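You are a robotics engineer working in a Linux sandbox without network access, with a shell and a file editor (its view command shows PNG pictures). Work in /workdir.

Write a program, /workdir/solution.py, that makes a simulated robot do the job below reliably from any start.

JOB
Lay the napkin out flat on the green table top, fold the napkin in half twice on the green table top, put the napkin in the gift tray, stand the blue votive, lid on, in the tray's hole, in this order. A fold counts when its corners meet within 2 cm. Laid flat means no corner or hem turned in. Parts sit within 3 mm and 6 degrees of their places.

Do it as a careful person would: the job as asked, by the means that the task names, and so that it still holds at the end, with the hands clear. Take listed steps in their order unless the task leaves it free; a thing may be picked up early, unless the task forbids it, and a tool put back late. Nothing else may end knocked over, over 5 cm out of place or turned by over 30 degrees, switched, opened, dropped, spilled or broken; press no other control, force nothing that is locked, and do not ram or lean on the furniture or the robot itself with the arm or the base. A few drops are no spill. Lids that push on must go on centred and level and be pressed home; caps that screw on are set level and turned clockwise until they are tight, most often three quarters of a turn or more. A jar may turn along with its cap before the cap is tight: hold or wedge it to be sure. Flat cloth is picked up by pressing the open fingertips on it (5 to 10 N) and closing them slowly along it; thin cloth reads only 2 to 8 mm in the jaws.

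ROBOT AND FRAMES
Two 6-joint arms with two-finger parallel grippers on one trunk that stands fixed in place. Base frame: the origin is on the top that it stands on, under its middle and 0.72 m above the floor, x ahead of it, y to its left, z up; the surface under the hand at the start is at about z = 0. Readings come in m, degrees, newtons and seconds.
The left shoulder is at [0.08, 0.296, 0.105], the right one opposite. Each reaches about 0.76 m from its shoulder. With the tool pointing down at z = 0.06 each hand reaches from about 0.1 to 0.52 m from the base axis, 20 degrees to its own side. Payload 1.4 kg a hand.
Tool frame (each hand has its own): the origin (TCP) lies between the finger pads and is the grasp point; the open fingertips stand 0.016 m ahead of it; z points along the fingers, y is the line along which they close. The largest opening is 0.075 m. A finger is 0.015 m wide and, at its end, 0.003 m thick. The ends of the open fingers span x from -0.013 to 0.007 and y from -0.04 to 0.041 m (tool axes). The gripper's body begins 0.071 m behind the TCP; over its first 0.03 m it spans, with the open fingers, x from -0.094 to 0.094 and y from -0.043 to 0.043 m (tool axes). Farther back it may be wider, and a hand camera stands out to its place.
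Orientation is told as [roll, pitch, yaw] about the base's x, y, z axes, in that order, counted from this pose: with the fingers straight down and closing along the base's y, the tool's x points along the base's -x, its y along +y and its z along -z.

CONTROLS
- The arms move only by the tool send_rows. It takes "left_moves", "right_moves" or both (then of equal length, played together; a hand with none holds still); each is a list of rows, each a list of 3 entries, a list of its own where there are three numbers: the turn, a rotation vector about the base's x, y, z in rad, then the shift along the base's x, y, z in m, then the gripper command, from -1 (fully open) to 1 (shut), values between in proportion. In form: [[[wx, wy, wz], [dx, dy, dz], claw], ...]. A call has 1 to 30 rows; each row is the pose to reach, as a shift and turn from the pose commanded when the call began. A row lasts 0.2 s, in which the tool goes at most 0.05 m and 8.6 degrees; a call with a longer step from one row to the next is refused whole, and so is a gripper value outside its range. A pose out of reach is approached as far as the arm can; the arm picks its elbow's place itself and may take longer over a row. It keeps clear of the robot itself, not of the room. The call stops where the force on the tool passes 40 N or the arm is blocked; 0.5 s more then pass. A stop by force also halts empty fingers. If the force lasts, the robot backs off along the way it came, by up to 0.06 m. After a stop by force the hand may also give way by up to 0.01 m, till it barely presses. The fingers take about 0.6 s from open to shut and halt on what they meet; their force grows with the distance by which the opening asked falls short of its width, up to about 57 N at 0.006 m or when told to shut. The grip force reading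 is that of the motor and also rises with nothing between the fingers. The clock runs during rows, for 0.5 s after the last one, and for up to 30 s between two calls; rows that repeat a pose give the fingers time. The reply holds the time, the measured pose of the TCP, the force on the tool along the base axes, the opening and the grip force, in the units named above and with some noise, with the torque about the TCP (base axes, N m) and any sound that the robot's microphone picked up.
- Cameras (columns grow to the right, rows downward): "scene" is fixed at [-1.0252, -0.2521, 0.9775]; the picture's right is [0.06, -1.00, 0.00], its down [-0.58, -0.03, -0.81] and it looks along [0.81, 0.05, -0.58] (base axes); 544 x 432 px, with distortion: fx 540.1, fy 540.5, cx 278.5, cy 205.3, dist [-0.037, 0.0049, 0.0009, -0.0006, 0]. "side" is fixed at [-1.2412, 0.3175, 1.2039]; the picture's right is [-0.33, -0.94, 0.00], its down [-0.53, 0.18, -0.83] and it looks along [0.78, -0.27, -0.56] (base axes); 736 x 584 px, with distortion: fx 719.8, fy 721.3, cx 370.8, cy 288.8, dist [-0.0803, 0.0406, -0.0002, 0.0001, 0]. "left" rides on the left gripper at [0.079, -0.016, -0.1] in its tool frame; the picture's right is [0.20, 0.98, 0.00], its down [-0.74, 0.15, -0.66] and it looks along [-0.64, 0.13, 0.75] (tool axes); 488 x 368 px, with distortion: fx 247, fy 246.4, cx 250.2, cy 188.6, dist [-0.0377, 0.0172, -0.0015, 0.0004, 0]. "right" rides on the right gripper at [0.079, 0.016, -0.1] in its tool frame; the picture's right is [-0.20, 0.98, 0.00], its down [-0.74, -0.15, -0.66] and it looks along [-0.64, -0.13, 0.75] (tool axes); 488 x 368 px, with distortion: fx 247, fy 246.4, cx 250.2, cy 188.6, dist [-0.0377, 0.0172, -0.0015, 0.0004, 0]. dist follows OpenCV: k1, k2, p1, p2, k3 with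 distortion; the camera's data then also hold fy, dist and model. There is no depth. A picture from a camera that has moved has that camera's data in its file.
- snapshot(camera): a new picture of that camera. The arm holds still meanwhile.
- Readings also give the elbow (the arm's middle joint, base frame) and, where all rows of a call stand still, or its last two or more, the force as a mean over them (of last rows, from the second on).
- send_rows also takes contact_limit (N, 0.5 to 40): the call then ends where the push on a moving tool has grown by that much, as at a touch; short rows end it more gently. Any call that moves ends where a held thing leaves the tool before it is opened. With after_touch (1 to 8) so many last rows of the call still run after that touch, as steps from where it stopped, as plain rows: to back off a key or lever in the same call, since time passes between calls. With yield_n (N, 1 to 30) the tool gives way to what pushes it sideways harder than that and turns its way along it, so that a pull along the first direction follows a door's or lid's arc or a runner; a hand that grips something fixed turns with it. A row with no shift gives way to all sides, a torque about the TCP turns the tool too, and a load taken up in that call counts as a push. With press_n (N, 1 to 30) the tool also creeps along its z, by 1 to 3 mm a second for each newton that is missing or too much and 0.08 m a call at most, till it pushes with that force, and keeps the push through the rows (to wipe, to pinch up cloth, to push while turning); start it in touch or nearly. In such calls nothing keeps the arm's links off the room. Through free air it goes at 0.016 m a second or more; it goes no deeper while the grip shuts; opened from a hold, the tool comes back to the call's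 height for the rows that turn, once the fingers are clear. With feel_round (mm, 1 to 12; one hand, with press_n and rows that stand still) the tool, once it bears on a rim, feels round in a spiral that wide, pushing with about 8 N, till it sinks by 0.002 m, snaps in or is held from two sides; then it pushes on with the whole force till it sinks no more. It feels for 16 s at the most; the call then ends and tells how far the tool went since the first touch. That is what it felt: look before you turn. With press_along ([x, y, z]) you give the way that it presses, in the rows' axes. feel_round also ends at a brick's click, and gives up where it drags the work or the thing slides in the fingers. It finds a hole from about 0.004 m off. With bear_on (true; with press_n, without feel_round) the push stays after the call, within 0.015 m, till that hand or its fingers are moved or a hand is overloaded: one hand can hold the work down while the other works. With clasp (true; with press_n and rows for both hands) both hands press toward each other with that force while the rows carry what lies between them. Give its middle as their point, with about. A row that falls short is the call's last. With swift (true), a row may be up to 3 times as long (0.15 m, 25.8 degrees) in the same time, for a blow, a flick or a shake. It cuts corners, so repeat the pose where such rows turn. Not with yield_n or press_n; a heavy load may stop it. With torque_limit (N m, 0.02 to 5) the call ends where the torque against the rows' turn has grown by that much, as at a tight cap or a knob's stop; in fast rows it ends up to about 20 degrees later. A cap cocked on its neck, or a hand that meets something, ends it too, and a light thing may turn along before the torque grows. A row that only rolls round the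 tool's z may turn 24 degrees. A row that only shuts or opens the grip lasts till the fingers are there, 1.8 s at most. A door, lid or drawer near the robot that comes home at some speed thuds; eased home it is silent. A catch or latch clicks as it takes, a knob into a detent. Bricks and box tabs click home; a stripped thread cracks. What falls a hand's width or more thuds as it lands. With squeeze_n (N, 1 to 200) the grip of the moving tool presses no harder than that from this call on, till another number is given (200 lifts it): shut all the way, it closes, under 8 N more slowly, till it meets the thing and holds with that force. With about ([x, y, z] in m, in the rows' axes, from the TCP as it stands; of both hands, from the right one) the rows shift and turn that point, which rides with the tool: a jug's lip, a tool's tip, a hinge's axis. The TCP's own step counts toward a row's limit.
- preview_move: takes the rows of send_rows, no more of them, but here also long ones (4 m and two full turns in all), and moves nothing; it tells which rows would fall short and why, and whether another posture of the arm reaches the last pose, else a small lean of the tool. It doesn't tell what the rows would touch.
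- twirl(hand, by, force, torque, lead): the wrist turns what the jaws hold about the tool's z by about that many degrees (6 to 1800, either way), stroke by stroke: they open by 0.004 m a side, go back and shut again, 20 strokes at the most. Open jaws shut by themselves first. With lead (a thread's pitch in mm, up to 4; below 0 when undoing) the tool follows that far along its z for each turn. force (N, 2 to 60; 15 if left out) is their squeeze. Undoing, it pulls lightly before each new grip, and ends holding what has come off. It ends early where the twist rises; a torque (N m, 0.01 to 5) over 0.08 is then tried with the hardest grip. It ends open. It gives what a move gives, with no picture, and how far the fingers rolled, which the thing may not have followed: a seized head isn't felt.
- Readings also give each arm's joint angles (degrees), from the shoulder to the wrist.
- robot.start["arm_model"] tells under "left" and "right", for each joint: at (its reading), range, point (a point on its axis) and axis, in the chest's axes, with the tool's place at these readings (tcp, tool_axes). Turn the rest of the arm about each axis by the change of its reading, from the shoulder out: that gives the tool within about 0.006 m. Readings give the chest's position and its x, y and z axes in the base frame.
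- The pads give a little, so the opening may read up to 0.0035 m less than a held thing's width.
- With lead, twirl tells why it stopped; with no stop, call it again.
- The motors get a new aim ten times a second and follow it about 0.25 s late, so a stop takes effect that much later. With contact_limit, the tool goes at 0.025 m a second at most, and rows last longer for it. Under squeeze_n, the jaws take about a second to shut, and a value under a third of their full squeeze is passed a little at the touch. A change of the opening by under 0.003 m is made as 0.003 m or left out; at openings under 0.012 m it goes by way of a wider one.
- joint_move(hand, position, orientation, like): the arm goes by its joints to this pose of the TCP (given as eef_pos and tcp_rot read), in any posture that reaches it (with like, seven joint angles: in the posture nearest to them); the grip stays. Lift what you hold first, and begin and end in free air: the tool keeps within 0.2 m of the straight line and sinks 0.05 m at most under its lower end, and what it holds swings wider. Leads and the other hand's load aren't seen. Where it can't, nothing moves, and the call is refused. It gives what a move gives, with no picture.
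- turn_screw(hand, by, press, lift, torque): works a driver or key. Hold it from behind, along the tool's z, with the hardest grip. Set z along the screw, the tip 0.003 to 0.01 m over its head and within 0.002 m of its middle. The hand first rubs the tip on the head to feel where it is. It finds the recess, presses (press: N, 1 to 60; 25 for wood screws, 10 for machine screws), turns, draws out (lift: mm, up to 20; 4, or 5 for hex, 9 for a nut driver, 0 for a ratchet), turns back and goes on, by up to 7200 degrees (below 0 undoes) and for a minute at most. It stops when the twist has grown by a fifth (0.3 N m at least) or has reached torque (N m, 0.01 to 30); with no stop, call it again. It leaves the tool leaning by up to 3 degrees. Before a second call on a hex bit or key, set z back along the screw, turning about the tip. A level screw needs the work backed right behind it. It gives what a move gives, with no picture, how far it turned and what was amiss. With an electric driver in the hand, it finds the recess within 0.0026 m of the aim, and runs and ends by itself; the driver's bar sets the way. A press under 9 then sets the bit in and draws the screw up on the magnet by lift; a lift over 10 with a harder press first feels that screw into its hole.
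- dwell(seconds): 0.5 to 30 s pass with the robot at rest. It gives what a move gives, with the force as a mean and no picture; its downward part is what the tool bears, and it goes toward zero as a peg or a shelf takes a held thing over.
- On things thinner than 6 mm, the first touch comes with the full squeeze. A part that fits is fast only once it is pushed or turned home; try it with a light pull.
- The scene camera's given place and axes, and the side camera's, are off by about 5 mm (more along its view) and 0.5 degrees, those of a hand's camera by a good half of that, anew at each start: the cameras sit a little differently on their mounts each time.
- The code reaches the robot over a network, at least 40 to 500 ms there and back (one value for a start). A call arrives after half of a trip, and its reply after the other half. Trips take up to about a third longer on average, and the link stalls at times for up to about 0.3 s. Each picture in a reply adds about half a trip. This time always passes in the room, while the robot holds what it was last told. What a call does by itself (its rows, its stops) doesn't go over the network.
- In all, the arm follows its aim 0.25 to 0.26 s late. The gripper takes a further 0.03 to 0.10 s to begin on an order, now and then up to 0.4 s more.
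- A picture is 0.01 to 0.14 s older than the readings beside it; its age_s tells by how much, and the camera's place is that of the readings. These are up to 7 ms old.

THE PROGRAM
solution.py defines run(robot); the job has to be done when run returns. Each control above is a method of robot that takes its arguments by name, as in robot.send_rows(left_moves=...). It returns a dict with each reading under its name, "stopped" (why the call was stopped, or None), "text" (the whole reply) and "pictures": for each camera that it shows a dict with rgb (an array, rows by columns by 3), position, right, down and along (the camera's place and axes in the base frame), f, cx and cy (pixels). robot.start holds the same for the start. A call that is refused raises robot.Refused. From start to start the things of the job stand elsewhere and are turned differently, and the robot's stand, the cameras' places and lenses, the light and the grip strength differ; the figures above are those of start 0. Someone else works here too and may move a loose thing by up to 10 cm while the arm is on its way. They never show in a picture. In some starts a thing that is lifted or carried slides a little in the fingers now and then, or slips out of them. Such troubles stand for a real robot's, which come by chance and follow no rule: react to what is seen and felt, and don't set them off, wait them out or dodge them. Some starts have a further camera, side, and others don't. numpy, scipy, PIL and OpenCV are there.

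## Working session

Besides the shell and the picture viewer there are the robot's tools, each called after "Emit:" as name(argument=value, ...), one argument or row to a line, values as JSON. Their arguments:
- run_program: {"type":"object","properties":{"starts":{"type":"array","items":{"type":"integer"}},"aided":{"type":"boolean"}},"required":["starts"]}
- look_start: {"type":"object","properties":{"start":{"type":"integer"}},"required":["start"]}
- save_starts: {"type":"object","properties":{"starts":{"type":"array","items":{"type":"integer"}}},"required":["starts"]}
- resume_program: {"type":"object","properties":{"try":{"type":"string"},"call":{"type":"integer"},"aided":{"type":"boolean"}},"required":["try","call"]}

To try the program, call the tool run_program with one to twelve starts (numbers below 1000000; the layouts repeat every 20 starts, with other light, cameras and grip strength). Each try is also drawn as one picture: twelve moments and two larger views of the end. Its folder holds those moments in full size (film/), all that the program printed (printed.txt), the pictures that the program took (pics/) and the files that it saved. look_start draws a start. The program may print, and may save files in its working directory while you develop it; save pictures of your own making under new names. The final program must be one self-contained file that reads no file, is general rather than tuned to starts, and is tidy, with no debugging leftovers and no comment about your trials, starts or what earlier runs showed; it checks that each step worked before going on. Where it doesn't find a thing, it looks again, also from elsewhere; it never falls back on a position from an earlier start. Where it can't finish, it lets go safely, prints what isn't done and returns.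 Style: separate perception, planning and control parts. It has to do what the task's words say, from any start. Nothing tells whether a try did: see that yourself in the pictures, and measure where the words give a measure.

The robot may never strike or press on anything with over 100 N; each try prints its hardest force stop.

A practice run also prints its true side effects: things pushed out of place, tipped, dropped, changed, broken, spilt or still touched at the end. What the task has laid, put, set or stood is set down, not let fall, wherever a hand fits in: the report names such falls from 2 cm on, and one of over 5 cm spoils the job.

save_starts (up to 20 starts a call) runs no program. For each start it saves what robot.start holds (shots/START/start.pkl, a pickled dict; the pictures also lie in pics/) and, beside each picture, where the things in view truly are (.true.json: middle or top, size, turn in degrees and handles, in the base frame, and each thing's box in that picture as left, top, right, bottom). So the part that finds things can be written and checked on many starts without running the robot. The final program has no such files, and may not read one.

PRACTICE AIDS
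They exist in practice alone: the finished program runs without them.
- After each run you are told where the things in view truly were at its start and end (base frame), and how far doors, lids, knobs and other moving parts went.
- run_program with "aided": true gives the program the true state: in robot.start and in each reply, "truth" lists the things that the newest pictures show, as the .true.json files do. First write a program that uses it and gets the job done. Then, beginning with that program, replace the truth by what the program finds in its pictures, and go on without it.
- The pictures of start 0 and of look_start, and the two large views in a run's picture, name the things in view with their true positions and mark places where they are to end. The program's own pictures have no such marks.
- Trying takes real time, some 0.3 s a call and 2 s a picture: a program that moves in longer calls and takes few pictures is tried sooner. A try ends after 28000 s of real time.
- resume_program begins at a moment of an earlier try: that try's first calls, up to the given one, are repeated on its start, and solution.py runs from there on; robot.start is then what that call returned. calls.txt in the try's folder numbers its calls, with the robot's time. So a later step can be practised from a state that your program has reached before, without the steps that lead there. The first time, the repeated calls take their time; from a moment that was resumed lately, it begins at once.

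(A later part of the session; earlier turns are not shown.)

```bash
cd /workdir; cat src/p_job.py
```

```text
class Job:
    """The steps of the job, each checked by looking."""

    STEPS = ("lay the napkin out flat", "fold it in half", "fold it in half again", "put it in the tray",
             "stand the votive in the tray's hole", "put its lid on")
    PATIENCE = 7500, 23000           # seconds for getting the napkin right, by the robot's clock and by the computer's
    TRIES = 4
    SPREADS = 0.0095, 0.015          # how far apart corners may be seen after each fold, while there is time to do it again

    def __init__(self, motion, eyes):
        self.motion, self.eyes = motion, eyes
        self.hands, self.parts = Hands(motion, eyes), Parts(motion, eyes)
        self.tray = self.votive = self.lid = None
        self.steps_done, self.begun = 0, time.monotonic()
        self.mishaps = Unfinished, motion.robot.Refused, ValueError, IndexError       # the last two: a picture that makes no sense

    def do(self):
        self.persist(self.find_tray)
        if abs(self.tray.place[1]) < 0.35:
            raise Unfinished("the tray takes up the only part of the table where both hands can work")
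        for task in (self.bed_napkin, self.stand_votive, self.put_lid_on):
            self.persist(task)

    def persist(self, task):
        """Does the task, beginning it afresh after a mishap."""
        for _ in range(self.TRIES - 1):
            try:
                return task()
            except self.mishaps as mishap:
                if self.patience_spent() > 1:
                    raise
                print(f"Looking again: {mishap}.")
                self.clear_hands()
        return task()

    def patience_spent(self):
        return np.max(np.divide((self.motion.reply["clock"], time.monotonic() - self.begun), self.PATIENCE))

    def done(self, count):
        self.steps_done = count
        print(f"{self.motion.reply['clock']:.0f} s, done: {self.STEPS[count - 1]}")

    def clear_hands(self):
        """Lowers whatever is still held till it bears on something, lets go and takes the hands away."""
        motion = self.motion
        shut = [h for h in HANDS if motion.opening[h] == 0]
        if shut:
            motion.go({h: Move(at_height(motion.aim(h)[0], 0.01)) for h in shut}, contact_limit=8, slack=0.06)
            motion.go({h: Move(opening=FULL_OPENING) for h in shut}, least_rows=3)
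        for hand in HANDS:
            self.hands.park(hand)

    def survey(self, region):
        """Looks at the napkin, which is expected in that region, until its whole outline has been seen."""
        middle = region[:, 1].mean()
        napkin = ClothMap([0.2, middle], (0.26, 0.38), self.eyes.open_table)
        targets = {h: region[SIGN[h] * (region[:, 1] - middle) > -0.03] for h in HANDS}
        for count in range(4):
            for view in self.eyes.look(targets):
                napkin.add(view)
            rim = napkin.unseen_rim()
            if napkin.area < 0.004:
                targets = {h: disc_points([0.2, middle + SIGN[h] * (0.1 + 0.08 * count)], 0.22) for h in HANDS}
            elif len(rim) < 60:
                break
            else:
                targets = {self.parts.nearest_hand(np.median(rim, axis=0)): rim[::len(rim) // 24]}
        if napkin.area < 0.004:
            raise Unfinished("the napkin was not found")
        return napkin

    def survey_anew(self):
        """Looks at the napkin where the scene camera sees it, or else between the arms."""
        points = self.parts.see("scene").napkin_points(0.02)
        return self.survey(disc_points(np.median(points, axis=0) if len(points) > 60 else [0.2, 0.0], 0.17))

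    def spread_out(self, napkin, tried, spread=None, streak=None):
        """One round of spreading, with the given spread or streak if the arms can make it.
        Returns the napkin as it then lies, and the holds that are not worth trying next."""
        self.steps_done = 0
        if self.patience_spent() > 1:
            raise Unfinished("the napkin would not come right")
        arms = self.motion.arms
        if spread and spread.plan(arms) < 0.1:
            spread, tried = None, []
        spread = spread or not streak and best_spread(napkin, arms, tried)
        if spread and any(spread.gathers):
            for gather in filter(None, spread.gathers):
                self.hands.gather(gather, napkin)
                napkin = None
            napkin = self.survey(disc_points([0.2, 0.0], 0.2))
            spread = spread.after_gathers(napkin, arms)
        streak = None if spread else streak or best_streak(napkin, arms, tried)
        if not spread and not streak:
            raise Unfinished("the napkin is out of reach")
        if spread and self.hands.spread(spread, napkin):
            napkin = self.survey(spread.region())
            if spread.lay.turned:
                return self.lay_back(napkin, tried)
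            return napkin, [*filter(spread.repeats, tried), spread.lay.places(min(spread.widest, SIDE))]
        if streak and self.hands.streak(*streak, napkin):
            return self.survey(disc_points([0.22, 0.0], 0.2)), []
        return self.survey_anew(), tried + [[hold.point for hold in spread.holds] if spread else [streak[1].place]]

    def lay_back(self, napkin, tried):
        """Spreads a napkin that has been turned over by the end that has come to lie near."""
        napkin = self.smooth(napkin, [f for f in napkin.near_end().flaws() if f.vertex[0] < napkin.points[:, 0].min() + 0.05])
        corners = napkin.near_end().square_corners()[::-3]
        if min(corner.score for corner in corners) < 0.08 or np.linalg.norm(corners[0].point - corners[1].point) < 0.24:
            return napkin, []
        return self.spread_out(napkin, tried, edge_spread(corners, NEAR_LAY))

    def smooth(self, napkin, flaws):
        """Wipes the flawed corners; returns the napkin as it then lies."""
        wipes = [wipe for wipe in (Wipe(flaw, self.motion.arms) for flaw in flaws[:2] if flaw.depth < 0.035) if wipe.hand]
        for wipe in wipes:
            self.hands.wipe(wipe, napkin)
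        return self.survey(napkin.region()) if wipes else napkin

    def bed_napkin(self):
        napkin = self.survey_anew()
        while napkin:
            napkin = self.fold_into_tray(self.lay_out(napkin))

    def lay_out(self, napkin):
        tried = []
        while not napkin.lies_neat(0):
            napkin, tried = self.spread_out(napkin, tried)
            for deepest in (np.inf, 0.016):       # a second wipe helps only with small flaws
                flaws = napkin.flaws() if napkin.nearly_flat else []
                if flaws and flaws[0].depth < deepest:
                    napkin = self.smooth(napkin, flaws)
        self.done(1)
        return napkin

    def fold_into_tray(self, napkin):
        """Folds the flat napkin twice and puts it in the tray. A step is tried again while the napkin lies as before it.
        If one goes wrong, the napkin is opened again and returned as it then lies."""
        stripes = napkin.stripe_way()
        for folds, plan in enumerate((first_fold, second_fold)):
            for count in range(self.TRIES):
                fold = plan(napkin, 0.006 * count)
                napkin = self.survey(fold.region()) if self.hands.fold(fold, napkin) else self.survey_anew()
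                if not self.corners_meet(napkin, folds, stripes):
                    break
            if folds == 0 and napkin.lies_neat(1):
                napkin = self.smooth(napkin, napkin.strip_tips())
            if not self.corners_meet(napkin, folds + 1, stripes):
                return self.open_up(napkin, stripes)
            self.done(folds + 2)
        for _ in range(self.TRIES):
            if self.put_in_tray(napkin):
                return self.done(4)
            napkin = self.take_back()
            if not napkin.lies_neat(2):
                return napkin
        return self.open_up(napkin, stripes)

    def corners_meet(self, napkin, folds, stripes):
        """Judges a fold by its outline, and from close by at each place where corners are to meet."""
        neat = napkin.lies_neat(folds)
        if not neat or folds == 0:
            return neat
        limit = np.interp(self.patience_spent(), [0.7, 1.0], [self.SPREADS[folds - 1], 0.02])
        box, places = napkin.quadrangle(), {"right": 1, "left": 2} if folds == 1 else {"right": 1}
        views = self.eyes.look({h: disc_points(box[index], 0.045) for h, index in places.items()}, lowest=0.06, sharp=1300)
        return all(napkin.open_corner(index, stripes, view).spread < limit for index, view in zip(places.values(), views))

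    def open_up(self, napkin, stripes):
        """Takes a badly folded napkin by the corners of its top layer, which the folds leave on its far side, to the right."""
        if napkin.area < 0.4 * SIDE ** 2 and napkin.rectangle()[1] > 0.75:
            return self.spread_out(napkin, [], streak=easiest_pinch(self.motion.arms, top_hold(napkin.open_corner(1, stripes), 0)))[0]
        for _ in range(2):
            if 0.4 < napkin.area / SIDE ** 2 < 0.66 and napkin.rectangle()[1] > 0.82:
                holds = [top_hold(napkin.open_corner(1 + side, stripes), side) for side in (0, 1)]
                napkin = self.spread_out(napkin, [], spread=Spread(holds, SIDE, 1.0, [FAR_LAY], True))[0]
        return napkin

    def find_tray(self):
        self.tray, view = self.parts.search("tray", lambda view: view.tray(self.tray), 0.14, self.tray, lambda overview: [])
        return view

    def see_tray(self, view):
        self.tray = view.tray(self.tray) or self.tray
        return self.tray

    def tray_unless_moved(self, before):
        """The tray where the hand's camera saw it, unless the scene camera shows it elsewhere than `before`."""
        now = before and self.parts.see("scene").tray(before)
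        if now and np.linalg.norm(now.place - before.place) > 0.02:
            self.tray = Pose(self.tray.place + at_height(now.place - before.place, 0.0), now.axes)
        return self.tray

    def put_in_tray(self, napkin):
        """Returns whether the napkin is then seen in the tray."""
        self.find_tray()
        from_afar = self.parts.see("scene").tray(self.tray)
        self.hands.park("left")
        delivery = Delivery(self.motion.arms["right"], napkin.quadrangle())
        self.hands.deliver("right", delivery, napkin, self.tray, lambda: self.tray_unless_moved(from_afar))
        return self.find_tray().holds_napkin(self.tray)

    def take_back(self):
        """Draws the napkin out of the tray, if it is there, and returns it as it then lies."""
        for _ in range(self.TRIES):
            pinch = Delivery.retake(self.tray, self.find_tray().napkin_points(0.013))
            if not pinch or self.hands.streak("right", pinch, None):
                break
        return self.survey_anew()

    def move_part(self, shape, pose, fin_yaw, target, hover, force, home):
        """Takes the lid or the votive and seats it at the place that `target` tells, from a picture or from memory.
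        Returns whether it has been let go there."""
        parts, hand = self.parts, self.parts.nearest_hand(pose.place)
        cost, q = part_grip(self.motion.arms[hand], shape, pose, fin_yaw)
        held = parts.take(hand, shape, pose, q) if np.isfinite(cost) else None
        if held is None:
            return False
        for _ in range(3):
            if parts.carry(hand, shape, held, target(None), hover + 0.004):
                held, place = parts.lower(hand, shape, held, target, [hover, hover])
                if place is not None and parts.seat(hand, held, place, force, home):
                    parts.let_go(hand, shape)
                    return True
            if not parts.holds(hand, shape):
                break
        parts.set_back(hand, shape, held, pose.place)
        return False

    def hole_floor(self, view):
        hole = view and view.hole(self.see_tray(view))
        return (hole.place if hole else self.tray.at(HOLE_MIDDLE)) + UP * (TRAY_FLOOR - HOLE_MIDDLE[2])

    def lid_seat(self, view):
        found = view and view.round_thing_near(SUNK_VOTIVE, self.votive)
        self.votive = found or self.votive
        return self.votive.place + UP * LID_SEAT if found or not view else None

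    def in_hole(self, shape):
        """Whether the votive is seen standing in the hole, open or shut as `shape` says."""
        self.find_tray()
        view = self.parts.look(self.hole_floor(None), 0.06)
        place = self.hole_floor(None)
        pose = view.round_thing_near(shape, Pose(place))
        if pose is None or np.linalg.norm(pose.place - place) > 0.012:
            return False
        self.votive = pose
        return True

    def stand_votive(self):
        self.find_tray()
        for _ in range(self.TRIES):
            self.votive = self.parts.search("votive", lambda view: view.round_thing(VOTIVE, self.tray), 0.03, self.votive)[0]
            self.move_part(VOTIVE, self.votive, None, self.hole_floor, 0.036, 6, 0.005)
            if self.in_hole(SUNK_VOTIVE):
                return self.done(5)
        raise Unfinished("the votive would not go into the hole")

    def put_lid_on(self):
        for _ in range(self.TRIES):
            self.lid, view = self.parts.search("lid", lambda view: view.round_thing(LID, self.tray), 0.03, self.lid)
            seated = self.move_part(LID, self.lid, view.fin_yaw(self.lid), self.lid_seat, 0.02, 10, -0.002)
            if self.in_hole(SHUT_VOTIVE if seated else SUNK_VOTIVE) and seated:
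                return self.done(6)
        raise Unfinished("the lid would not go on")


def run(robot):
    motion = Motion(robot, robot.start["arm_model"])
    job = Job(motion, Eyes(motion, robot.start))
    try:
        job.do()
    except job.mishaps as mishap:
        print(f"Giving up: {mishap}. Not done: {'; '.join(job.STEPS[job.steps_done:])}.")
    finally:
        job.clear_hands()
```

```bash
cd /workdir; cat src/a_head.py; cat src/m_hands.py
```

```text
import functools
import itertools
import time

import cv2
import numpy as np
from scipy import ndimage
from scipy.spatial.distance import cdist
from scipy.spatial.transform import Rotation

HANDS = ("left", "right")
OTHER = {"left": "right", "right": "left"}
SIGN = {"left": 1, "right": -1}
JOINTS = [0, 1, 3, 4, 5, 6]        # the readings list one more joint, which is fixed
TOOL_DOWN = np.diag([-1.0, 1.0, -1.0])
UP = np.array([0.0, 0.0, 1.0])
TIP = np.array([-0.002, 0.0, 0.016])   # middle of the fingertips, tool frame
FINGER_WIDTH = 0.015
FULL_OPENING = 0.075


class Unfinished(Exception):
    """A step of the job could not be done."""


def turn(vector):
    return Rotation.from_rotvec(vector).as_matrix()


def turn_vector(matrix):
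    return Rotation.from_matrix(matrix).as_rotvec()


def unit(v):
    v = np.asarray(v, float)
    return v / (np.linalg.norm(v) + 1e-12)


def heading(angle):
    return np.array([np.cos(angle), np.sin(angle)])


def bearing(v):
    return float(np.arctan2(v[1], v[0]))


def left_of(v):
    return np.array([-v[1], v[0]])


def crossing(a, along_a, b, along_b):
    return a + along_a * np.linalg.solve(np.c_[along_a, along_b], b - a)[0]


def wrap(angle, period=2 * np.pi):
    return (angle + period / 2) % period - period / 2


def at_height(xy, z):
    return np.array([xy[0], xy[1], z], float)


def tool_axes(yaw, lean=(0.0, 0.0)):
    """Fingers down, turned by yaw, then leant so that they point toward `lean` (its length in rad)."""
    return turn([lean[1], -lean[0], 0.0]) @ turn(UP * yaw) @ TOOL_DOWN


def yaw_of(axes):
    """The yaw of the tool once its lean is taken out."""
    tilt = unit(np.cross(-UP, axes[:, 2])) * np.arccos(np.clip(-axes[2, 2], -1, 1))
    return bearing(-(turn(-tilt) @ axes)[:, 0])


def claw_for(opening):
    return float(np.clip(1.0 - 2.0 * opening / FULL_OPENING, -1.0, 1.0))


def tip_over(xy, z, axes):
    """Where the middle of the fingertips is when their lowest part is above `xy` at height z."""
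    return at_height(xy, z) + axes[:, 0] * np.clip(axes[2, 0] / 0.2, -1, 1) * FINGER_WIDTH / 2


class Pose:
    """Where a thing's underside is and how the thing is turned; `fit` is the share of its outline that was seen there."""

    def __init__(self, place, axes=np.eye(3), fit=0.0):
        self.place, self.axes, self.fit = np.array(place, float), axes, fit

    def at(self, points):
        return self.place + np.asarray(points) @ self.axes.T

    def within(self, frame):
        return Pose(frame.axes.T @ (self.place - frame.place), frame.axes.T @ self.axes, self.fit)

    def carried_by(self, frame):
        return Pose(frame.at(self.place), frame.axes @ self.axes, self.fit)

    @property
    def tilt(self):
        return float(np.arccos(np.clip(self.axes[2, 2], -1, 1)))
class Hands:
    """What the hands do with cloth."""

    RELEASE_PRESS, SQUEEZE = 3, 52
    THINNEST, TIGHT = 0.0004, 0.0045       # openings: with any cloth, and with all layers clamped

    def __init__(self, motion, eyes):
        self.motion, self.eyes = motion, eyes

    def park(self, hand, aside=0.12, roll=0.0):
        """Takes the hand out of the other one's way, to that far outside its own foot."""
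        motion, arm = self.motion, self.motion.arms[hand]
        point = at_height(arm.chain.foot + [0.15, SIGN[hand] * aside], 0.15)
        motion.travel({hand: arm.reach(point, arm.easy_axes(point, arm.facing(point) + roll)[None])[0][0]}, FULL_OPENING)

    def holds_cloth(self, *hands):
        return all(self.THINNEST < self.motion.reading(h, "opening") < 0.02 for h in hands)

    def through(self, stages, **options):
        """Takes both hands through the stages; returns whether they got there with the cloth."""
        stopped = self.motion.go({h: [stage[h] for stage in stages] for h in HANDS}, slack=0.06, **options)
        if stopped == "fell short":
            stopped = self.motion.go(stages[-1], slack=0.06)
        return not stopped and self.holds_cloth(*HANDS)

    def press(self, moves, force, speed=0.18, least_rows=3, **options):
        """Sets the fingers on the table just below them and plays the moves, keeping up their push."""
        motion = self.motion
        paths = motion.plan(moves, speed, least_rows)[0]
        motion.play({h: [(motion.aimed_joints(h), motion.opening[h])] * 5 + path for h, path in paths.items()},
                    rest=1, press_n=force, press_along=[0, 0, -1], **options)

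    def hover(self, pinches):
        """Brings the open hands above their pinches."""
        postures, neighbour = {}, None
        for hand, pinch in pinches.items():
            arm = self.motion.arms[hand]
            q, reached = arm.reach(at_height(pinch.place, 0.004), pinch.axes[None])
            postures[hand], miss = arm.follow(at_height(pinch.place, 0.07), pinch.axes, q[0], neighbour)
            neighbour = arm.balls(postures[hand])
            if not reached[0] or miss > 0.02:
                return False
        return not self.motion.travel(postures, FULL_OPENING, floor=0.06)

    def look_again(self, hand, pinch, napkin):
        """Aims the pinch anew from close by. Returns whether the cloth is still where it was."""
        view = self.eyes.picture(hand)
        close = ClothView(view, pinch.place, 0.11, self.eyes.open_table)
        if pinch.stripes is not None:
            pinch.place = close.stripe_start(pinch.place, pinch.stripes)
        if pinch.corner:
            offsets = [c.point - pinch.corner.point for c in close.corners() if c.score > 0.6 * pinch.corner.score]
            offset = min(offsets, key=np.linalg.norm, default=np.ones(2))
            if np.linalg.norm(offset) < 0.012:
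                pinch.place = pinch.place + offset
                return True
        return not (napkin and napkin.has_moved(view))

    def come_down(self, pinches, napkin):
        """Brings the open fingers down onto the cloth, unless it no longer lies as the map shows it."""
        return self.hover(pinches) and all(self.look_again(h, p, napkin) for h, p in pinches.items()) and self.touch_down(pinches)

    def touch_down(self, pinches):
        motion = self.motion
        above = {h: Move(tip_over(p.place, 0.018, p.axes), p.axes, p.opening) for h, p in pinches.items()}
        return not (motion.go(above, speed=0.12, least_rows=2, rest=1) or
                    motion.go({h: motion.leading(h, tip_over(p.place, 0.006, p.axes), p.axes) for h, p in pinches.items()}, least_rows=2))

    def pinch(self, pinches, napkin=None, tries=3):
        """Pinches up the cloth; returns whether all the hands hold it. A hand that comes up empty tries again."""
        motion = self.motion
        down = self.come_down(pinches, napkin)
        for tries_left in reversed(range(tries)):
            if not down:
                break
            self.press({h: [Move(motion.aim(h)[0] + at_height(p.gather, 0.0) * share, opening=p.opening * (1 - share))
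                            for share in (0.5, 1.0)] for h, p in pinches.items()},
                       max(p.press for p in pinches.values()), squeeze_n=self.SQUEEZE)
            pinches = {h: p.bolder() for h, p in pinches.items() if not self.holds_cloth(h)}
            if not pinches:
                return True
            if tries_left:
                motion.go({h: Move(motion.aim(h)[0] + UP * 0.018, opening=0.02) for h in pinches}, least_rows=3)
                down = self.touch_down(pinches)
        return False

    def unpinch(self, pinches, wider=0.014):
        """Undoes pinches on the table, the fingers wiping the cloth back to where they took it from."""
        motion = self.motion
        moves = {}
        for hand, pinch in pinches.items():
            opening = min(pinch.opening + wider, FULL_OPENING)
            start, wipe = motion.aim(hand)[0], at_height(pinch.gather, 0.0) * opening / pinch.opening
            moves[hand] = [Move(motion.arms[hand].off_foot(start - wipe * share), opening=opening * share) for share in (0.4, 0.7, 1.0)]
        self.press(moves, self.RELEASE_PRESS)

    def put_down(self, pinches, wider=0.004):
        """Lowers whatever the hands hold to the table and lets go."""
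        motion = self.motion
        shut = {h: p for h, p in pinches.items() if motion.opening[h] < 0.02}
        aims = {h: motion.aim(h) for h in shut}
        if any(point[2] > 0.02 for point, _ in aims.values()):
            middle = np.mean([point for point, _ in aims.values()], axis=0)
            shift = np.array([np.clip(middle[0] - middle[2], 0.14, 0.28) - middle[0], 0.0])
            motion.go({h: Move.easy(motion.arms[h], at_height(point[:2] + shift, 0.012), yaw_of(axes)) for h, (point, axes) in aims.items()},
                      slack=0.06)
            motion.go({h: Move(opening=Hold.OPENING) for h in shut}, least_rows=3)
        elif shut:
            self.unpinch(shut, wider)

    def draw_out(self, hand):
        """Hangs the cloth from the one hand that holds it, draws it across the middle of the table and lets go."""
        motion, arm, (point, axes) = self.motion, self.motion.arms[hand], self.motion.aim(hand)
        way, roll = [at_height(point, max(point[2], 0.12))], yaw_of(axes) - arm.facing(point)
        if abs(point[1]) > abs(arm.chain.foot[1]):
            way.append(at_height(arm.chain.foot + [0.23, 0.0], 0.32))
        way += [[0.22, SIGN[hand] * y, z] for y, z in ((-0.14, 0.4), (0.0, 0.2), (0.13, 0.04), (0.17, 0.012))]
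        if motion.go({hand: [Move.easy(arm, place, roll + arm.facing(place)) for place in way]}, speed=0.22, slack=0.06):
            return False
        return not motion.go({hand: Move(opening=Hold.OPENING)}, least_rows=3)

    def streak(self, hand, pinch, napkin):
        """Draws the cloth out from one pinch."""
        self.park(OTHER[hand])
        done = self.pinch({hand: pinch}, napkin) and self.draw_out(hand)
        self.put_down({hand: pinch})
        return done

    def spread(self, spread, napkin):
        """Hangs the cloth from two pinches, draws it taut and lays it down. If a hand loses it, the other draws it out."""
        if self.pinch(spread.carry.take, napkin):
            hang = Hang(spread, self.motion.arms, {h: self.motion.aim(h) for h in HANDS})
            if self.hang_up(hang) and self.lay_down(hang):
                self.unpinch(hang.releases())
                return True
            for hand in HANDS:
                if self.holds_cloth(hand) and not self.holds_cloth(OTHER[hand]) and self.motion.aim(hand)[0][2] > 0.06:
                    self.park(OTHER[hand])
                    self.draw_out(hand)
        self.put_down(spread.carry.take)
        return False

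    def wipe(self, wipe, napkin):
        hand = wipe.hand
        self.park(OTHER[hand])
        if self.come_down({hand: wipe.start}, napkin):
            self.press({hand: wipe.moves(*self.motion.aim(hand))}, self.RELEASE_PRESS, least_rows=1)

    def gather(self, gather, napkin):
        hand = gather.hand
        self.park(OTHER[hand])
        if self.come_down({hand: gather.start}, napkin):
            self.press({hand: gather.moves(self.motion.aim(hand)[0])}, self.RELEASE_PRESS, least_rows=1)
            self.motion.go({hand: Move(self.motion.aim(hand)[0] + UP * 0.05)})

    def gap(self):
        return float(np.linalg.norm((self.motion.tip("left")[0] - self.motion.tip("right")[0])[:2]))

    def hang_up(self, hang):
        """Lifts the cloth and draws it taut; returns whether it hangs so."""
        if not self.through(hang.lift(), speed=0.2):
            return False
        self.through([hang.stretched()], contact_limit=7)
        hang.gap = np.clip(self.gap() - 0.003, hang.gap, hang.widest)
        return self.holds_cloth(*HANDS)

    def lay_down(self, hang):
        """Shakes the cloth out, lets it come to rest and lays it down."""
        stages, speeds = zip(*hang.lay())
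        return (self.through(hang.shake() + [hang.ready()], speed=[0.5] * 6 + [0.15], rest=5)
                and self.through(stages, speed=speeds))

    def pinch_in_turn(self, fold, napkin):
        """For pinches too close for two upright hands: the left hand goes first and stays tilted out of the way."""
        motion, tilted = self.motion, Abreast(fold.centre, fold.line, 0.0, -2, 42, fold.inward).axes("left")
        self.park("right", aside=-0.02, roll=1.6)
        if not self.pinch({"left": fold.pinches["left"]}, napkin, tries=1) or motion.reading("left", "opening") > self.TIGHT:
            return False
        place = motion.aim("left")[0]
        motion.go({"left": [Move(at_height(place, 0.007)), Move(at_height(place, 0.014), tilted)]})
        return self.holds_cloth("left") and self.pinch({"right": fold.pinches["right"]}, tries=1)

    def fold(self, fold, napkin):
        """Makes the fold; returns whether the cloth was held till it lay on the table."""
        motion = self.motion
        if self.pinch_in_turn(fold, napkin) if fold.inward else self.pinch(fold.pinches, napkin, tries=1):
            lift, lay = ([{h: stage.move(h, fold.gap) for h in HANDS} for stage in stages] for stages in (fold.lift, fold.lay))
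            if self.through(lift, speed=0.13, rest=2) and self.through(lay, speed=fold.FLICK_SPEEDS):
                back = at_height(-heading(fold.trail), 0.0)
                motion.go({h: Move(motion.aim(h)[0] + 0.012 * back, opening=0.025) for h in HANDS}, least_rows=4)
                motion.go({h: [Move(motion.aim(h)[0] + 0.025 * back + UP * z) for z in (0.003, 0.06)] for h in HANDS}, speed=0.1)
                return True
        self.put_down(fold.pinches, wider=0.018)
        return False

    def deliver(self, hand, delivery, napkin, tray, find_tray):
        """Draws the folded napkin into the tray, which `find_tray` finds again on the way."""
        motion = self.motion
        if self.pinch({hand: delivery.pinch}, napkin) and not motion.go({hand: delivery.approach(tray)}, speed=0.12, rest=1):
            tray = find_tray()
            if self.holds_cloth(hand) and not motion.go({hand: delivery.entry(tray)}, speed=delivery.SPEEDS):
                self.unpinch({hand: delivery.release(tray)}, wider=0.0)
                return True
        self.put_down({hand: delivery.pinch})
        return False
```

```bash
cd /workdir; ls -ld --time-style=+%H:%M:%S runs/* | awk '{print $6,$7}' | tail -75 | awk '{split($2,a,"/");split(a[2],b,"_"); if(b[1]!=p){print "";printf "%s %s:",$1,b[1];p=b[1]} printf " %s",b[2]}'; echo; ls runs | awk -F_ '{c[$1]++} END{for(k in c) print k,c[k]}' | sort -n | tail -22 | tr '\n' ';'
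```

```text
03:45:46 093: start165 start166 start167 start168 start169 start170 start171
05:09:14 094: start172 start173 start174 start175 start176 start177 start178 start180 start181 start182 start183 start184
05:29:42 095: start166
05:39:11 096: start166
05:40:58 097: start166
05:43:17 098: start166
05:46:06 099: start166
05:50:19 100: start166
05:55:29 101: start166
06:58:32 102: start185 start186 start187 start188 start189 start190 start191 start192 start193 start194 start195 start196
07:21:36 103: start187 start189 start192 start195 start200 start201 start202 start203 start204 start213 start217 start218
07:27:01 104: start187 start195 start200 start201 start203 start204 start205 start206 start207 start208 start210 start211
08:18:41 105: start220 start221 start222 start223 start224 start225 start226 start227 start228 start229 start230 start231
08:29:23 106: start239
085 1;086 1;087 12;088 1;089 1;090 1;091 1;092 1;093 12;094 12;095 1;096 1;097 1;098 1;099 1;100 1;101 1;102 12;103 12;104 12;105 12;106 1;
```

```bash
cd /workdir; cut -c1-220 runs/106_start239/calls.txt | head -40; cat runs/106_start239/printed.txt | head; ls runs/106_start239/pics | grep png; cat src/n_parts.py
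```

```text
1 0.3 s snapshot
2 2.3 s send_rows
3 2.6 s snapshot
4 5.5 s send_rows
5 5.8 s snapshot
6 8.0 s send_rows
7 8.2 s snapshot
8 10.4 s send_rows
9 13.4 s send_rows
Giving up: the tray takes up the only part of the table where both hands can work. Not done: lay the napkin out flat; fold it in half; fold it in half again; put it in the tray; stand the votive in the tray's hole; put its lid on.
000_left.png
000_right.png
000_scene.png
000_side.png
001_scene.png
003_right.png
006_right.png
008_right.png
class Parts:
    """What the hands do with the lid and the votive."""

    SQUEEZE, TOUCH, GUARD = 30, 5, 12
    MOVED = 0.024        # a thing that is farther than this from where it was seen has been moved
    CLEAR = 0.041        # things are carried this high, just over the tray's rim

    def __init__(self, motion, eyes):
        self.motion, self.eyes = motion, eyes

    def see(self, camera):
        return PartView(self.eyes.picture(camera), self.eyes.open_table)

    def nearest_hand(self, point):
        return min(HANDS, key=lambda h: np.linalg.norm(point[:2] - self.motion.arms[h].chain.foot))

    def look(self, place, radius):
        return PartView(self.eyes.look({self.nearest_hand(place): disc_points(place, radius)}, lowest=0.12)[0], self.eyes.open_table)

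    def overviews(self):
        """The scene camera's view, then the hands' views of one part of the table after the other."""
        yield self.see("scene")
        x0, x1, y0, y1 = self.eyes.calibration.extent
        for hand, aside, share in itertools.product(HANDS[::-1], (0.33, 0.48, 0.18, -0.17), (0.25, 0.7)):
            y = self.motion.arms[hand].chain.foot[1] + SIGN[hand] * aside
            if y0 + 0.05 < y < y1:
                yield self.look(np.array([x0 + share * (x1 - x0), y]), 0.17)

    def search(self, name, find, radius, last, hints=PartView.blue_places):
        """Looks for a thing from close by: where it was last, then wherever an overview shows it or hints at it.
        Returns its pose and the view."""
        def close_views():
            if last is not None:
                yield self.look(last.place, radius + 0.06)
            for overview in self.overviews():
                seen = find(overview)
                for place in ([seen.place] if seen else []) + hints(overview):
                    yield self.look(place, radius + 0.04)

        for view in close_views():
            pose = find(view)
            if pose:
                return pose, view
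        raise Unfinished(f"the {name} was not found")

    def shift(self, hand, by, **options):
        return self.motion.go({hand: Move(self.motion.aim(hand)[0] + by)}, **options)

    def holds(self, hand, shape):
        width = FIN_THICKNESS if shape is LID else 2 * VOTIVE_RADIUS
        return self.motion.opening[hand] == 0 and -0.004 < self.motion.reading(hand, "opening") - width < 0.003

    def height(self, hand, held):
        return held.carried_by(Pose(*self.motion.tip(hand))).place[2]

    def let_go(self, hand, shape):
        self.motion.go({hand: Move(opening=FULL_OPENING)}, least_rows=3, rest=1)
        self.shift(hand, UP * (0.045 if shape is LID else 0.07), speed=0.12, rest=1)

    def take(self, hand, shape, pose, q):
        """Grips the lid or the votive in posture q, looking on the way down.
        Returns its pose in the tool's frame, or None if it has not been taken."""
        motion, arm = self.motion, self.motion.arms[hand]
        tip, axes = arm.tip(q)
        opening, rise = (0.04, 0.03) if shape is LID else (FULL_OPENING, 0.052)
        above = arm.follow(tip + UP * max(rise, 0.075), axes, q, motion.balls(OTHER[hand]))[0]
        if motion.travel({hand: above}, FULL_OPENING, floor=0.088) or motion.go({hand: Move(tip + UP * rise, axes)}, rest=1):
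            return None
        touched = False
        for _ in range(5):
            view = self.see(hand)
            pose = view.round_thing_near(shape, pose)
            miss = None if pose is None else grip_tips(shape, pose, axes) - view.view.tool.place
            if miss is None or np.linalg.norm(miss[:2]) > (0.007 if touched else self.MOVED):
                break
            if np.linalg.norm(miss) < 0.0035:
                motion.go({hand: Move(opening=0.0)}, least_rows=3, rest=1, squeeze_n=self.SQUEEZE)
                if not self.holds(hand, shape):
                    break
                held = pose.within(view.view.tool)
                return Pose(held.place * [1, 0, 1], held.axes)
            aim = motion.aim(hand)[0]
            touched = motion.go({hand: [Move(aim + miss * [1, 1, 0], opening=opening), Move(aim + miss)]},
                                speed=0.05, least_rows=2, rest=1, contact_limit=self.GUARD)
        self.let_go(hand, shape)
        return None

    def carry(self, hand, shape, held, place, hover):
        """Brings the held thing to that height above `place`, rising only just before it. Returns whether it got there."""
        motion, arm = self.motion, self.motion.arms[hand]
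        tip, axes = motion.aim(hand)
        cost, q = part_placing(arm, held, place, wrap(yaw_of(axes) - arm.facing(tip)))
        if not np.isfinite(cost):
            return False
        end, end_axes = arm.tip(q)
        lift, over = Move(tip + UP * max(self.CLEAR - (tip + axes @ held.place)[2], 0.0)), Move(end + UP * hover, end_axes)
        way = at_height(end - tip, 0.0)
        before = lift.point + way * max(1 - 0.09 / (np.linalg.norm(way) + 1e-6), 0.0)
        moves = [lift, Move(before, end_axes), Move(at_height(before, max(over.point[2], before[2]))), over]
        if motion.plan({hand: moves})[1] < 0.004:
            stopped = motion.go({hand: moves}, speed=0.09, rest=1)
        else:
            above = arm.follow(over.point, end_axes, q, motion.balls(OTHER[hand]))[0]
            stopped = motion.travel({hand: above}, floor=over.point[2] - 0.005)
        return not stopped and self.holds(hand, shape)

    def lower(self, hand, shape, held, target, heights):
        """Lowers the held thing through these heights over its place, which `target` finds in each new picture.
        Returns its pose in the tool's frame and the place, once it is upright and centred at the last height."""
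        motion, place = self.motion, None
        for height in heights + heights[-1:] * 3:
            view = self.see(hand)
            tool = view.view.tool
            thing = view.held(shape, held.carried_by(tool), tool.axes[:, 1])
            if thing is None or not self.holds(hand, shape):
                return held, None
            held = thing.within(tool)
            view.hide(shape, thing)
            place = target(view)
            if place is None:
                return held, None
            miss, level = place + UP * height - thing.place, thing.tilt < np.radians(4)
            if height == heights[-1] and np.linalg.norm(miss * [1, 1, 0.3]) < 0.0018 and level:
                break
            aim, axes = motion.aim(hand)
            axes = axes if level else upright_axes(held, yaw_of(axes))
            by = miss if level else place + UP * height - axes @ held.place - tool.place
            paths, short = motion.plan({hand: [Move(aim + by * [1, 1, 0], axes), Move(aim + by)]}, 0.08)
            askew = turn_vector(motion.arms[hand].tip(paths[hand][-1][0])[1] @ axes.T)
            if np.linalg.norm(miss[:2]) > self.MOVED or short > 0.003 or np.linalg.norm(askew) > 0.04 or motion.play(paths, rest=1):
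                return held, None
        return held, place

    def seat(self, hand, held, place, force, home):
        """Sets the held thing down on the place right under it and presses it home, feeling for the way in
        unless it is clearly there. Returns whether it got there."""
        motion = self.motion
        self.shift(hand, -UP * (self.height(hand, held) - place[2] + 0.006), speed=0.025, contact_limit=self.TOUCH)
        for feel, allowance in (({}, 0.0), ({"feel_round": 4}, 0.005)):
            motion.play({hand: [(motion.aimed_joints(hand), 0.0)] * 8}, press_n=force, press_along=[0, 0, -1], **feel)
            if self.height(hand, held) - place[2] < home + allowance:
                return True
        return False

    def set_back(self, hand, shape, held, place):
        """Stands the held thing on the table at the place where it was taken, and lets go."""
        if self.holds(hand, shape):
            self.carry(hand, shape, held, place, self.CLEAR)
            for _ in range(3):
                height = self.height(hand, held)
                if height > 0.004:
                    self.shift(hand, -UP * (height + 0.003), contact_limit=self.GUARD)
        self.let_go(hand, shape)
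```

```bash
cd /workdir; cat src/c_motion.py src/h_eyes.py src/e_viewplan.py
```

```text
class Move:
    """A goal for one hand: fingertip place, tool axes and opening; what is left out stays."""

    def __init__(self, point=None, axes=None, opening=None):
        self.point = None if point is None else np.asarray(point, float)
        self.axes, self.opening = axes, opening

    @classmethod
    def easy(cls, arm, point, yaw):
        """A move to the point with a yaw as near to that one as the wrist allows."""
        point = np.array(point, float)
        facing = arm.facing(point)
        return cls(point, arm.easy_axes(point, facing + np.clip(wrap(yaw - facing), -1.9, 1.9)))


class Motion:
    """Turns goals into rows, sends them and keeps track of what is commanded."""

    ROW_SHIFT, ROW_TURN, CALL_ROWS = 0.046, np.radians(8.2), 30
    SWIFT = 0.25        # above this speed, rows are three times as long

    def __init__(self, robot, model):
        self.robot = robot
        self.reply = robot.start
        chest = np.array(robot.start["chest position"])
        self.arms = {h: Arm(model[h], chest) for h in HANDS}
        self.commanded = {h: self.read_joints(h) for h in HANDS}
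        self.opening = {h: FULL_OPENING for h in HANDS}

    def reading(self, hand, name):
        return np.array(self.reply[f"{hand}_{name}"], float)

    def read_joints(self, hand):
        """The joint readings, refined by the TCP's reading, which has the finer steps."""
        chain = self.arms[hand].chain
        q = np.radians(self.reading(hand, "joint angles")[JOINTS])
        position, _, points, spins, _ = chain.state(q)
        J = np.cross(spins, position - points).T
        return q + J.T @ np.linalg.solve(J @ J.T + 0.005 * np.eye(3), self.reading(hand, "eef_pos") - position)

    def joints(self, hand):
        return self.read_joints(hand) + self.arms[hand].offset

    def aimed_joints(self, hand):
        return self.commanded[hand] + self.arms[hand].offset

    def tip(self, hand):
        return self.arms[hand].tip(self.joints(hand))

    def aim(self, hand):
        return self.arms[hand].tip(self.aimed_joints(hand))

    def balls(self, hand):
        return self.arms[hand].balls(self.aimed_joints(hand))

    def plan(self, goals, speed=0.18, least_rows=1, start=None):
        """Rows (true joint angles, opening) for each hand along straight legs through its goals,
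        and the worst miss on the way. The speed may be given for each leg."""
        goals = {h: g if isinstance(g, list) else [g] for h, g in goals.items()}
        latest = {h: self.aimed_joints(h) for h in HANDS} | (start or {})
        paths = {h: [(latest[h], self.opening[h])] for h in goals}
        wanted = {h: self.arms[h].tip(latest[h]) for h in goals}
        worst = 0.0
        for leg, pace in enumerate(np.broadcast_to(speed, max(len(g) for g in goals.values()))):
            legs, count, stride = {}, least_rows, 3 if pace > self.SWIFT else 1
            for hand, moves in goals.items():
                move = moves[leg] if leg < len(moves) else Move()
                point, axes = wanted[hand]
                end = (point if move.point is None else move.point, axes if move.axes is None else move.axes)
                axes_at, angle = self._swing(self.arms[hand], point, axes, *end)
                opening = paths[hand][-1][1]
                legs[hand] = (point, end[0], axes_at, opening, opening if move.opening is None else move.opening)
                count = max(count, np.linalg.norm(end[0] - point) / (0.2 * pace), 1.05 * angle / (stride * self.ROW_TURN))
                wanted[hand] = end
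            count, steps = int(np.ceil(count - 1e-6)), 2 * stride - 1       # long rows are solved in several steps
            for step in range(1, count * steps + 1):
                row, share = {}, step / (count * steps)
                for hand, (a, b, axes_at, open_a, open_b) in legs.items():
                    neighbour = self.arms[OTHER[hand]].balls(latest[OTHER[hand]])
                    latest[hand], miss = self.arms[hand].follow(a + (b - a) * share, axes_at(share), latest[hand], neighbour)
                    row[hand] = (latest[hand], open_a + (open_b - open_a) * share)
                    worst = max(worst, miss)
                if step % steps == 0:
                    self._append(paths, row, stride)
        return {h: p[1:] for h, p in paths.items()}, worst

    @staticmethod
    def _swing(arm, start, start_axes, end, end_axes):
        """The tool's axes along a leg, turning the way that the wrist's roll allows, and the angle."""
        def split(point, axes):
            tilt = unit(np.cross(-UP, axes[:, 2])) * np.arccos(np.clip(-axes[2, 2], -1, 1))
            facing = arm.facing(point)
            return tilt, facing + wrap(yaw_of(axes) - facing)
        (tilt_a, yaw_a), (tilt_b, yaw_b) = split(start, start_axes), split(end, end_axes)

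        def axes_at(share):
            return turn(tilt_a + (tilt_b - tilt_a) * share) @ tool_axes(yaw_a + (yaw_b - yaw_a) * share)
        return axes_at, float(np.hypot(np.linalg.norm(tilt_b - tilt_a), yaw_b - yaw_a))

    def _append(self, paths, row, stride=1):
        """Adds a row, in as many parts as the limits on one step ask for."""
        for parts in range(1, 200):
            shares = np.linspace(0, 1, parts + 1)
            steps = {h: np.array([paths[h][-1][0] + (q - paths[h][-1][0]) * s for s in shares]) for h, (q, _) in row.items()}
            poses = [self.arms[h].read_pose(steps[h]) for h in row]
            if all(np.linalg.norm(np.diff(p, axis=0), axis=1).max() <= stride * self.ROW_SHIFT
                   and np.linalg.norm(turn_vector(r[1:] @ np.swapaxes(r[:-1], 1, 2)), axis=1).max() <= stride * self.ROW_TURN
                   for p, r in poses):
                break
        for hand, (_, opening) in row.items():
            before = paths[hand][-1][1]
            paths[hand] += list(zip(steps[hand][1:], before + (opening - before) * shares[1:]))

    def play(self, paths, rest=0, slack=0.018, **options):
        """Sends the rows; returns why they were stopped, or None. The tools may end `slack` off their aims."""
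        paths = {h: p + [p[-1]] * rest for h, p in paths.items()}
        for first in range(0, len(next(iter(paths.values()))), self.CALL_ROWS):
            rows, part = {}, {h: p[first:first + self.CALL_ROWS] for h, p in paths.items()}
            for hand, path in part.items():
                arm = self.arms[hand]
                p0, r0 = arm.chain.pose(self.commanded[hand])
                poses = [(*arm.read_pose(q), opening) for q, opening in path]
                rows[f"{hand}_moves"] = [[turn_vector(r @ r0.T).tolist(), (p - p0).tolist(), claw_for(opening)]
                                         for p, r, opening in poses]
            self.reply = self.robot.send_rows(**rows, **options)
            stopped = self.reply["stopped"]
            for hand, path in part.items():
                self.commanded[hand] = path[-1][0] - self.arms[hand].offset
                self.opening[hand] = path[-1][1]
                if "press_n" not in options and not stopped and self._astray(hand) > slack:
                    stopped = "fell short"
                if self.reply["stopped"] or "out of reach" in self.reply["text"]:
                    self.commanded[hand] = self.read_joints(hand)
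                elif "press_n" in options:
                    self._keep_height(hand)
            if stopped:
                return stopped
        return None

    def _keep_height(self, hand):
        """A press leaves the command at the height where the tool has come to bear."""
        arm, (point, axes) = self.arms[hand], self.aim(hand)
        q = arm.follow(at_height(point, self.tip(hand)[0][2]), axes, self.aimed_joints(hand), None)[0]
        self.commanded[hand] = q - arm.offset

    def _astray(self, hand):
        (point, axes), (aim, aim_axes) = self.tip(hand), self.aim(hand)
        return max(np.linalg.norm(point - aim), 0.18 * np.linalg.norm(turn_vector(axes @ aim_axes.T)))

    def leading(self, hand, point, axes):
        """A move that brings the hand there although its soft joints lag as they do now."""
        (tip, tip_axes), (aim, aim_axes) = self.tip(hand), self.aim(hand)
        return Move(point + at_height(aim - tip, 0.0), aim_axes @ tip_axes.T @ axes)

    def go(self, goals, speed=0.18, least_rows=1, **options):
        """Moves the fingertips along straight legs."""
        paths, miss = self.plan(goals, speed, least_rows)
        if np.max(speed) > self.SWIFT:
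            options["swift"] = True
        return "out of reach" if miss > options.get("slack", 0.015) else self.play(paths, **options)

    def travel(self, postures, opening=None, floor=0.085):
        """Moves hands through free air to postures, by a new way if they are held up. Returns why they did not get there."""
        for berths in ((0.035, 0.012), (0.05, 0.035, 0.012)):
            stopped = self._travel(postures, opening, floor, berths)
            self.commanded.update({h: self.read_joints(h) for h in postures if self._astray(h) > 0.006})
            if stopped != "fell short":
                break
        return stopped

    def _travel(self, postures, opening, floor, berths):
        """The hands rise first if they are low, and move at the same time where that is safe."""
        low = {h: self.arms[h].off_foot(self.aim(h)[0]) for h in postures if self.aim(h)[0][2] < floor}
        rises = {h: [Move(point + UP * 0.008), Move(at_height(point, floor + 0.01))] for h, point in low.items()}
        rises = rises and self.plan(rises, speed=0.22)[0]
        latest = {h: rises[h][-1][0] if h in rises else self.aimed_joints(h) for h in HANDS}
        for berth, order in itertools.product(berths, itertools.permutations(postures)):
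            paths = self._in_turn(order, dict(latest), postures, opening, floor, berth)
            if paths:
                break
        else:
            return "no way"
        if len(paths) == 2:
            (first, lead), (second, follow) = paths.items()
            for delay in range(0, len(lead) + 2, 2):
                paths = self._padded({first: lead, second: follow[:1] * delay + follow})
                q, others = (np.array([row[0] for row in paths[h]]) for h in (first, second))
                room = self.arms[first].room_beside(q, self.arms[second].balls(others))
                if room.min() > min(room[0], room[-1], berth) - 0.003:
                    break
        count = len(next(iter(rises.values()), []))
        return self.play({h: rises.get(h, path[:1] * count) + path[1:] for h, path in paths.items()}, rest=1)

    def _in_turn(self, order, latest, postures, opening, floor, berth):
        """The rows by which the hands reach their postures one after the other; None if there is no way."""
        paths = {h: [(latest[h], self.opening[h])] for h in order}
        for hand in order:
            neighbour = self.arms[OTHER[hand]].balls(latest[OTHER[hand]])
            route = self.arms[hand].route(latest[hand], postures[hand], neighbour, floor, berth)
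            if route is None:
                return None
            for via in route:
                self._append(paths, {hand: (via, self.opening[hand] if opening is None else opening)})
            latest[hand] = postures[hand]
        return paths

    @staticmethod
    def _padded(paths):
        count = max(len(path) for path in paths.values())
        return {h: path + path[-1:] * (count - len(path)) for h, path in paths.items()}
class Eyes:
    """Takes pictures and hands them on with true camera poses, colours and the robot masked out."""

    def __init__(self, motion, start):
        self.motion = motion
        self.tints = {}
        self.scene = self._prepare("scene", start["pictures"]["scene"])
        extent = table_extent(self.scene, self.scene.colours)
        self.room = Room(extent[1] - 0.02, [arm.chain.foot for arm in motion.arms.values()])
        self.cameras = {}
        for hand, arm in motion.arms.items():
            arm.room = self.room
            self.cameras[hand] = HandCamera(View(start["pictures"][hand]), *arm.chain.pose(motion.read_joints(hand)))
        self.calibration = Calibration(motion.arms, self.cameras, extent)
        for hand in HANDS:
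            self._prepare(hand, start["pictures"][hand])

    def _prepare(self, camera, picture):
        view, motion = View(picture), self.motion
        if camera in HANDS:
            opening = float(motion.reading(camera, "opening"))
            view.free = self.cameras[camera].free_pixels(opening)
        view.colours = Colours(view, self.tints[camera]) if camera in self.tints else Colours(view, self.tints.get("scene"), 0.25)
        self.tints[camera] = view.colours.tint
        if camera in HANDS:
            q = self.calibration.joints_of(camera, motion.read_joints(camera), view)
            self.calibration.add_picture(camera, q, opening, view, view.colours)
            if len(self.calibration.sightings) > 2:
                self.room.table_back = self.calibration.extent[1]
        for hand, arm in motion.arms.items():
            seen = arm.chain.ball_link < (3 if hand == camera else 6)
            view.cover_balls(arm.chain.state(motion.joints(hand), arm.base)[4][seen], arm.chain.ball_radius[seen])
        return view

    def picture(self, camera):
        return self._prepare(camera, self.motion.robot.snapshot(camera=camera)["pictures"][camera])

    def look(self, targets, **wishes):
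        """Takes each hand to where it sees its targets well, and returns their views."""
        motion = self.motion
        postures = {h: motion.aimed_joints(h) for h in HANDS}
        for hand, points in targets.items():
            neighbour = motion.arms[OTHER[hand]].balls(postures[OTHER[hand]])
            postures[hand] = best_lookout(motion.arms[hand], self.cameras[hand], points, motion.joints(hand), neighbour, **wishes)
        motion.travel({h: postures[h] for h in targets}, FULL_OPENING)
        return [self.picture(h) for h in targets]

    def open_table(self, points, eye):
        """Which points lie on the table, and are not hidden from `eye` by the mast or the arms' feet."""
        x, y = points[..., 0], points[..., 1]
        x0, x1, y0, y1 = self.calibration.extent
        free = (x > x0 + 0.005) & (x < x1 - 0.005) & (y > y0 + 0.005) & (y < y1 - 0.005)
        for arm in self.motion.arms.values():
            free &= (np.abs(x - arm.chain.foot[0]) > 0.039) | (np.abs(y - arm.chain.foot[1]) > 0.104)
        for z in (0.0, 0.02, 0.04):
            shadow = eye[:2] * z / (z - eye[2])
            free &= np.hypot(x - shadow[0], y - shadow[1]) > (Room.MAST_FOOT_RADIUS + 0.003) * eye[2] / (eye[2] - z)
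        return free
def disc_points(centre, radius, z=0.0):
    ring = [np.asarray(centre[:2]) + r * heading(a) for r, n in ((radius, 12), (radius / 2, 6))
            for a in np.linspace(0, 2 * np.pi, n, endpoint=False)]
    return np.array([at_height(p, z) for p in ring + [centre]])


def best_lookout(arm, camera, targets, q_now, neighbour, lowest=0.10, sharp=900.0):
    """Joint angles from which the hand's camera sees most of `targets`, large and from above.
    `neighbour` holds the other arm's balls, which may also block the sight;
    `sharp` is the resolution in pixels a metre beyond which nothing is gained."""
    chain, view = arm.chain, camera.model
    free = camera.free_pixels(FULL_OPENING, margin=9).astype(np.uint8)
    free[[0, -1]], free[:, [0, -1]] = 0, 0
    room = cv2.distanceTransform(free, cv2.DIST_L2, 3) - cv2.distanceTransform(1 - free, cv2.DIST_L2, 3)
    mount_place, mount_axes = camera.mount()

    def worth(q):
        position, axes = chain.pose(q)
        position = position + arm.base
        place = position + axes @ mount_place
        sight = targets - place[:, None]
        pixels = view.pixels(sight @ axes @ mount_axes.T)
        index = np.clip(np.rint(pixels).astype(int), 0, view.size - 1)
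        inside = room[index[..., 1], index[..., 0]] - np.abs(pixels - index).sum(-1)
        distance = np.linalg.norm(sight, axis=2)
        steep = np.clip(-sight[..., 2] / distance, 0, 1)
        quality = np.minimum(view.lens[0, 0] * steep / distance / sharp, 1.0) ** 0.6 * steep
        reach = np.einsum("nbk,ntk->nbt", neighbour - place[:, None], sight / distance[..., None])
        aside = np.sum((neighbour - place[:, None]) ** 2, -1)[..., None] - reach ** 2
        blocked = np.any((aside < chain.ball_radius[:, None] ** 2) & (reach > 0) & (reach < distance[:, None]), axis=1)
        value = np.mean(quality * ~blocked * np.clip(inside / 14, 0, 1) + 0.001 * np.minimum(inside, 0).clip(-200), 1)
        low = np.minimum((position + axes @ TIP)[:, 2] - 0.04 * np.abs(axes[:, 2, 1]), place[:, 2] - 0.03)
        tight = np.maximum.reduce([0.015 - arm.clearance(q, neighbour), lowest - low,
                                   0.1 * (axes[:, 2, 2] + 0.45), np.zeros(len(q))])
        return value - 20 * tight - 0.02 * np.abs(q - q_now).max(1)

    random = np.random.default_rng(0)
    low, high = arm.limits()
    low, high = low + 0.03, high - 0.03
    middle = arm.guess(targets.mean(0)) + np.radians([0, -10, -15, 0, 0, 0])
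    pool = np.clip(middle + random.normal(size=(2500, 6)) * np.radians([30, 25, 25, 20, 25, 70]), low, high)
    for spread in (14, 9, 6, 4, 2.5, 1.5):
        best = pool[np.argsort(-np.concatenate([worth(part) for part in np.array_split(pool, 1 + len(pool) // 500)]))[:16]]
        scatter = random.normal(size=(480, 6)) * np.radians(spread) * [0.7, 0.7, 0.7, 1, 1, 2]
        pool = np.vstack([best, np.clip(np.repeat(best, 30, 0) + scatter, low, high)])
    return pool[np.argmax(worth(pool))]
```

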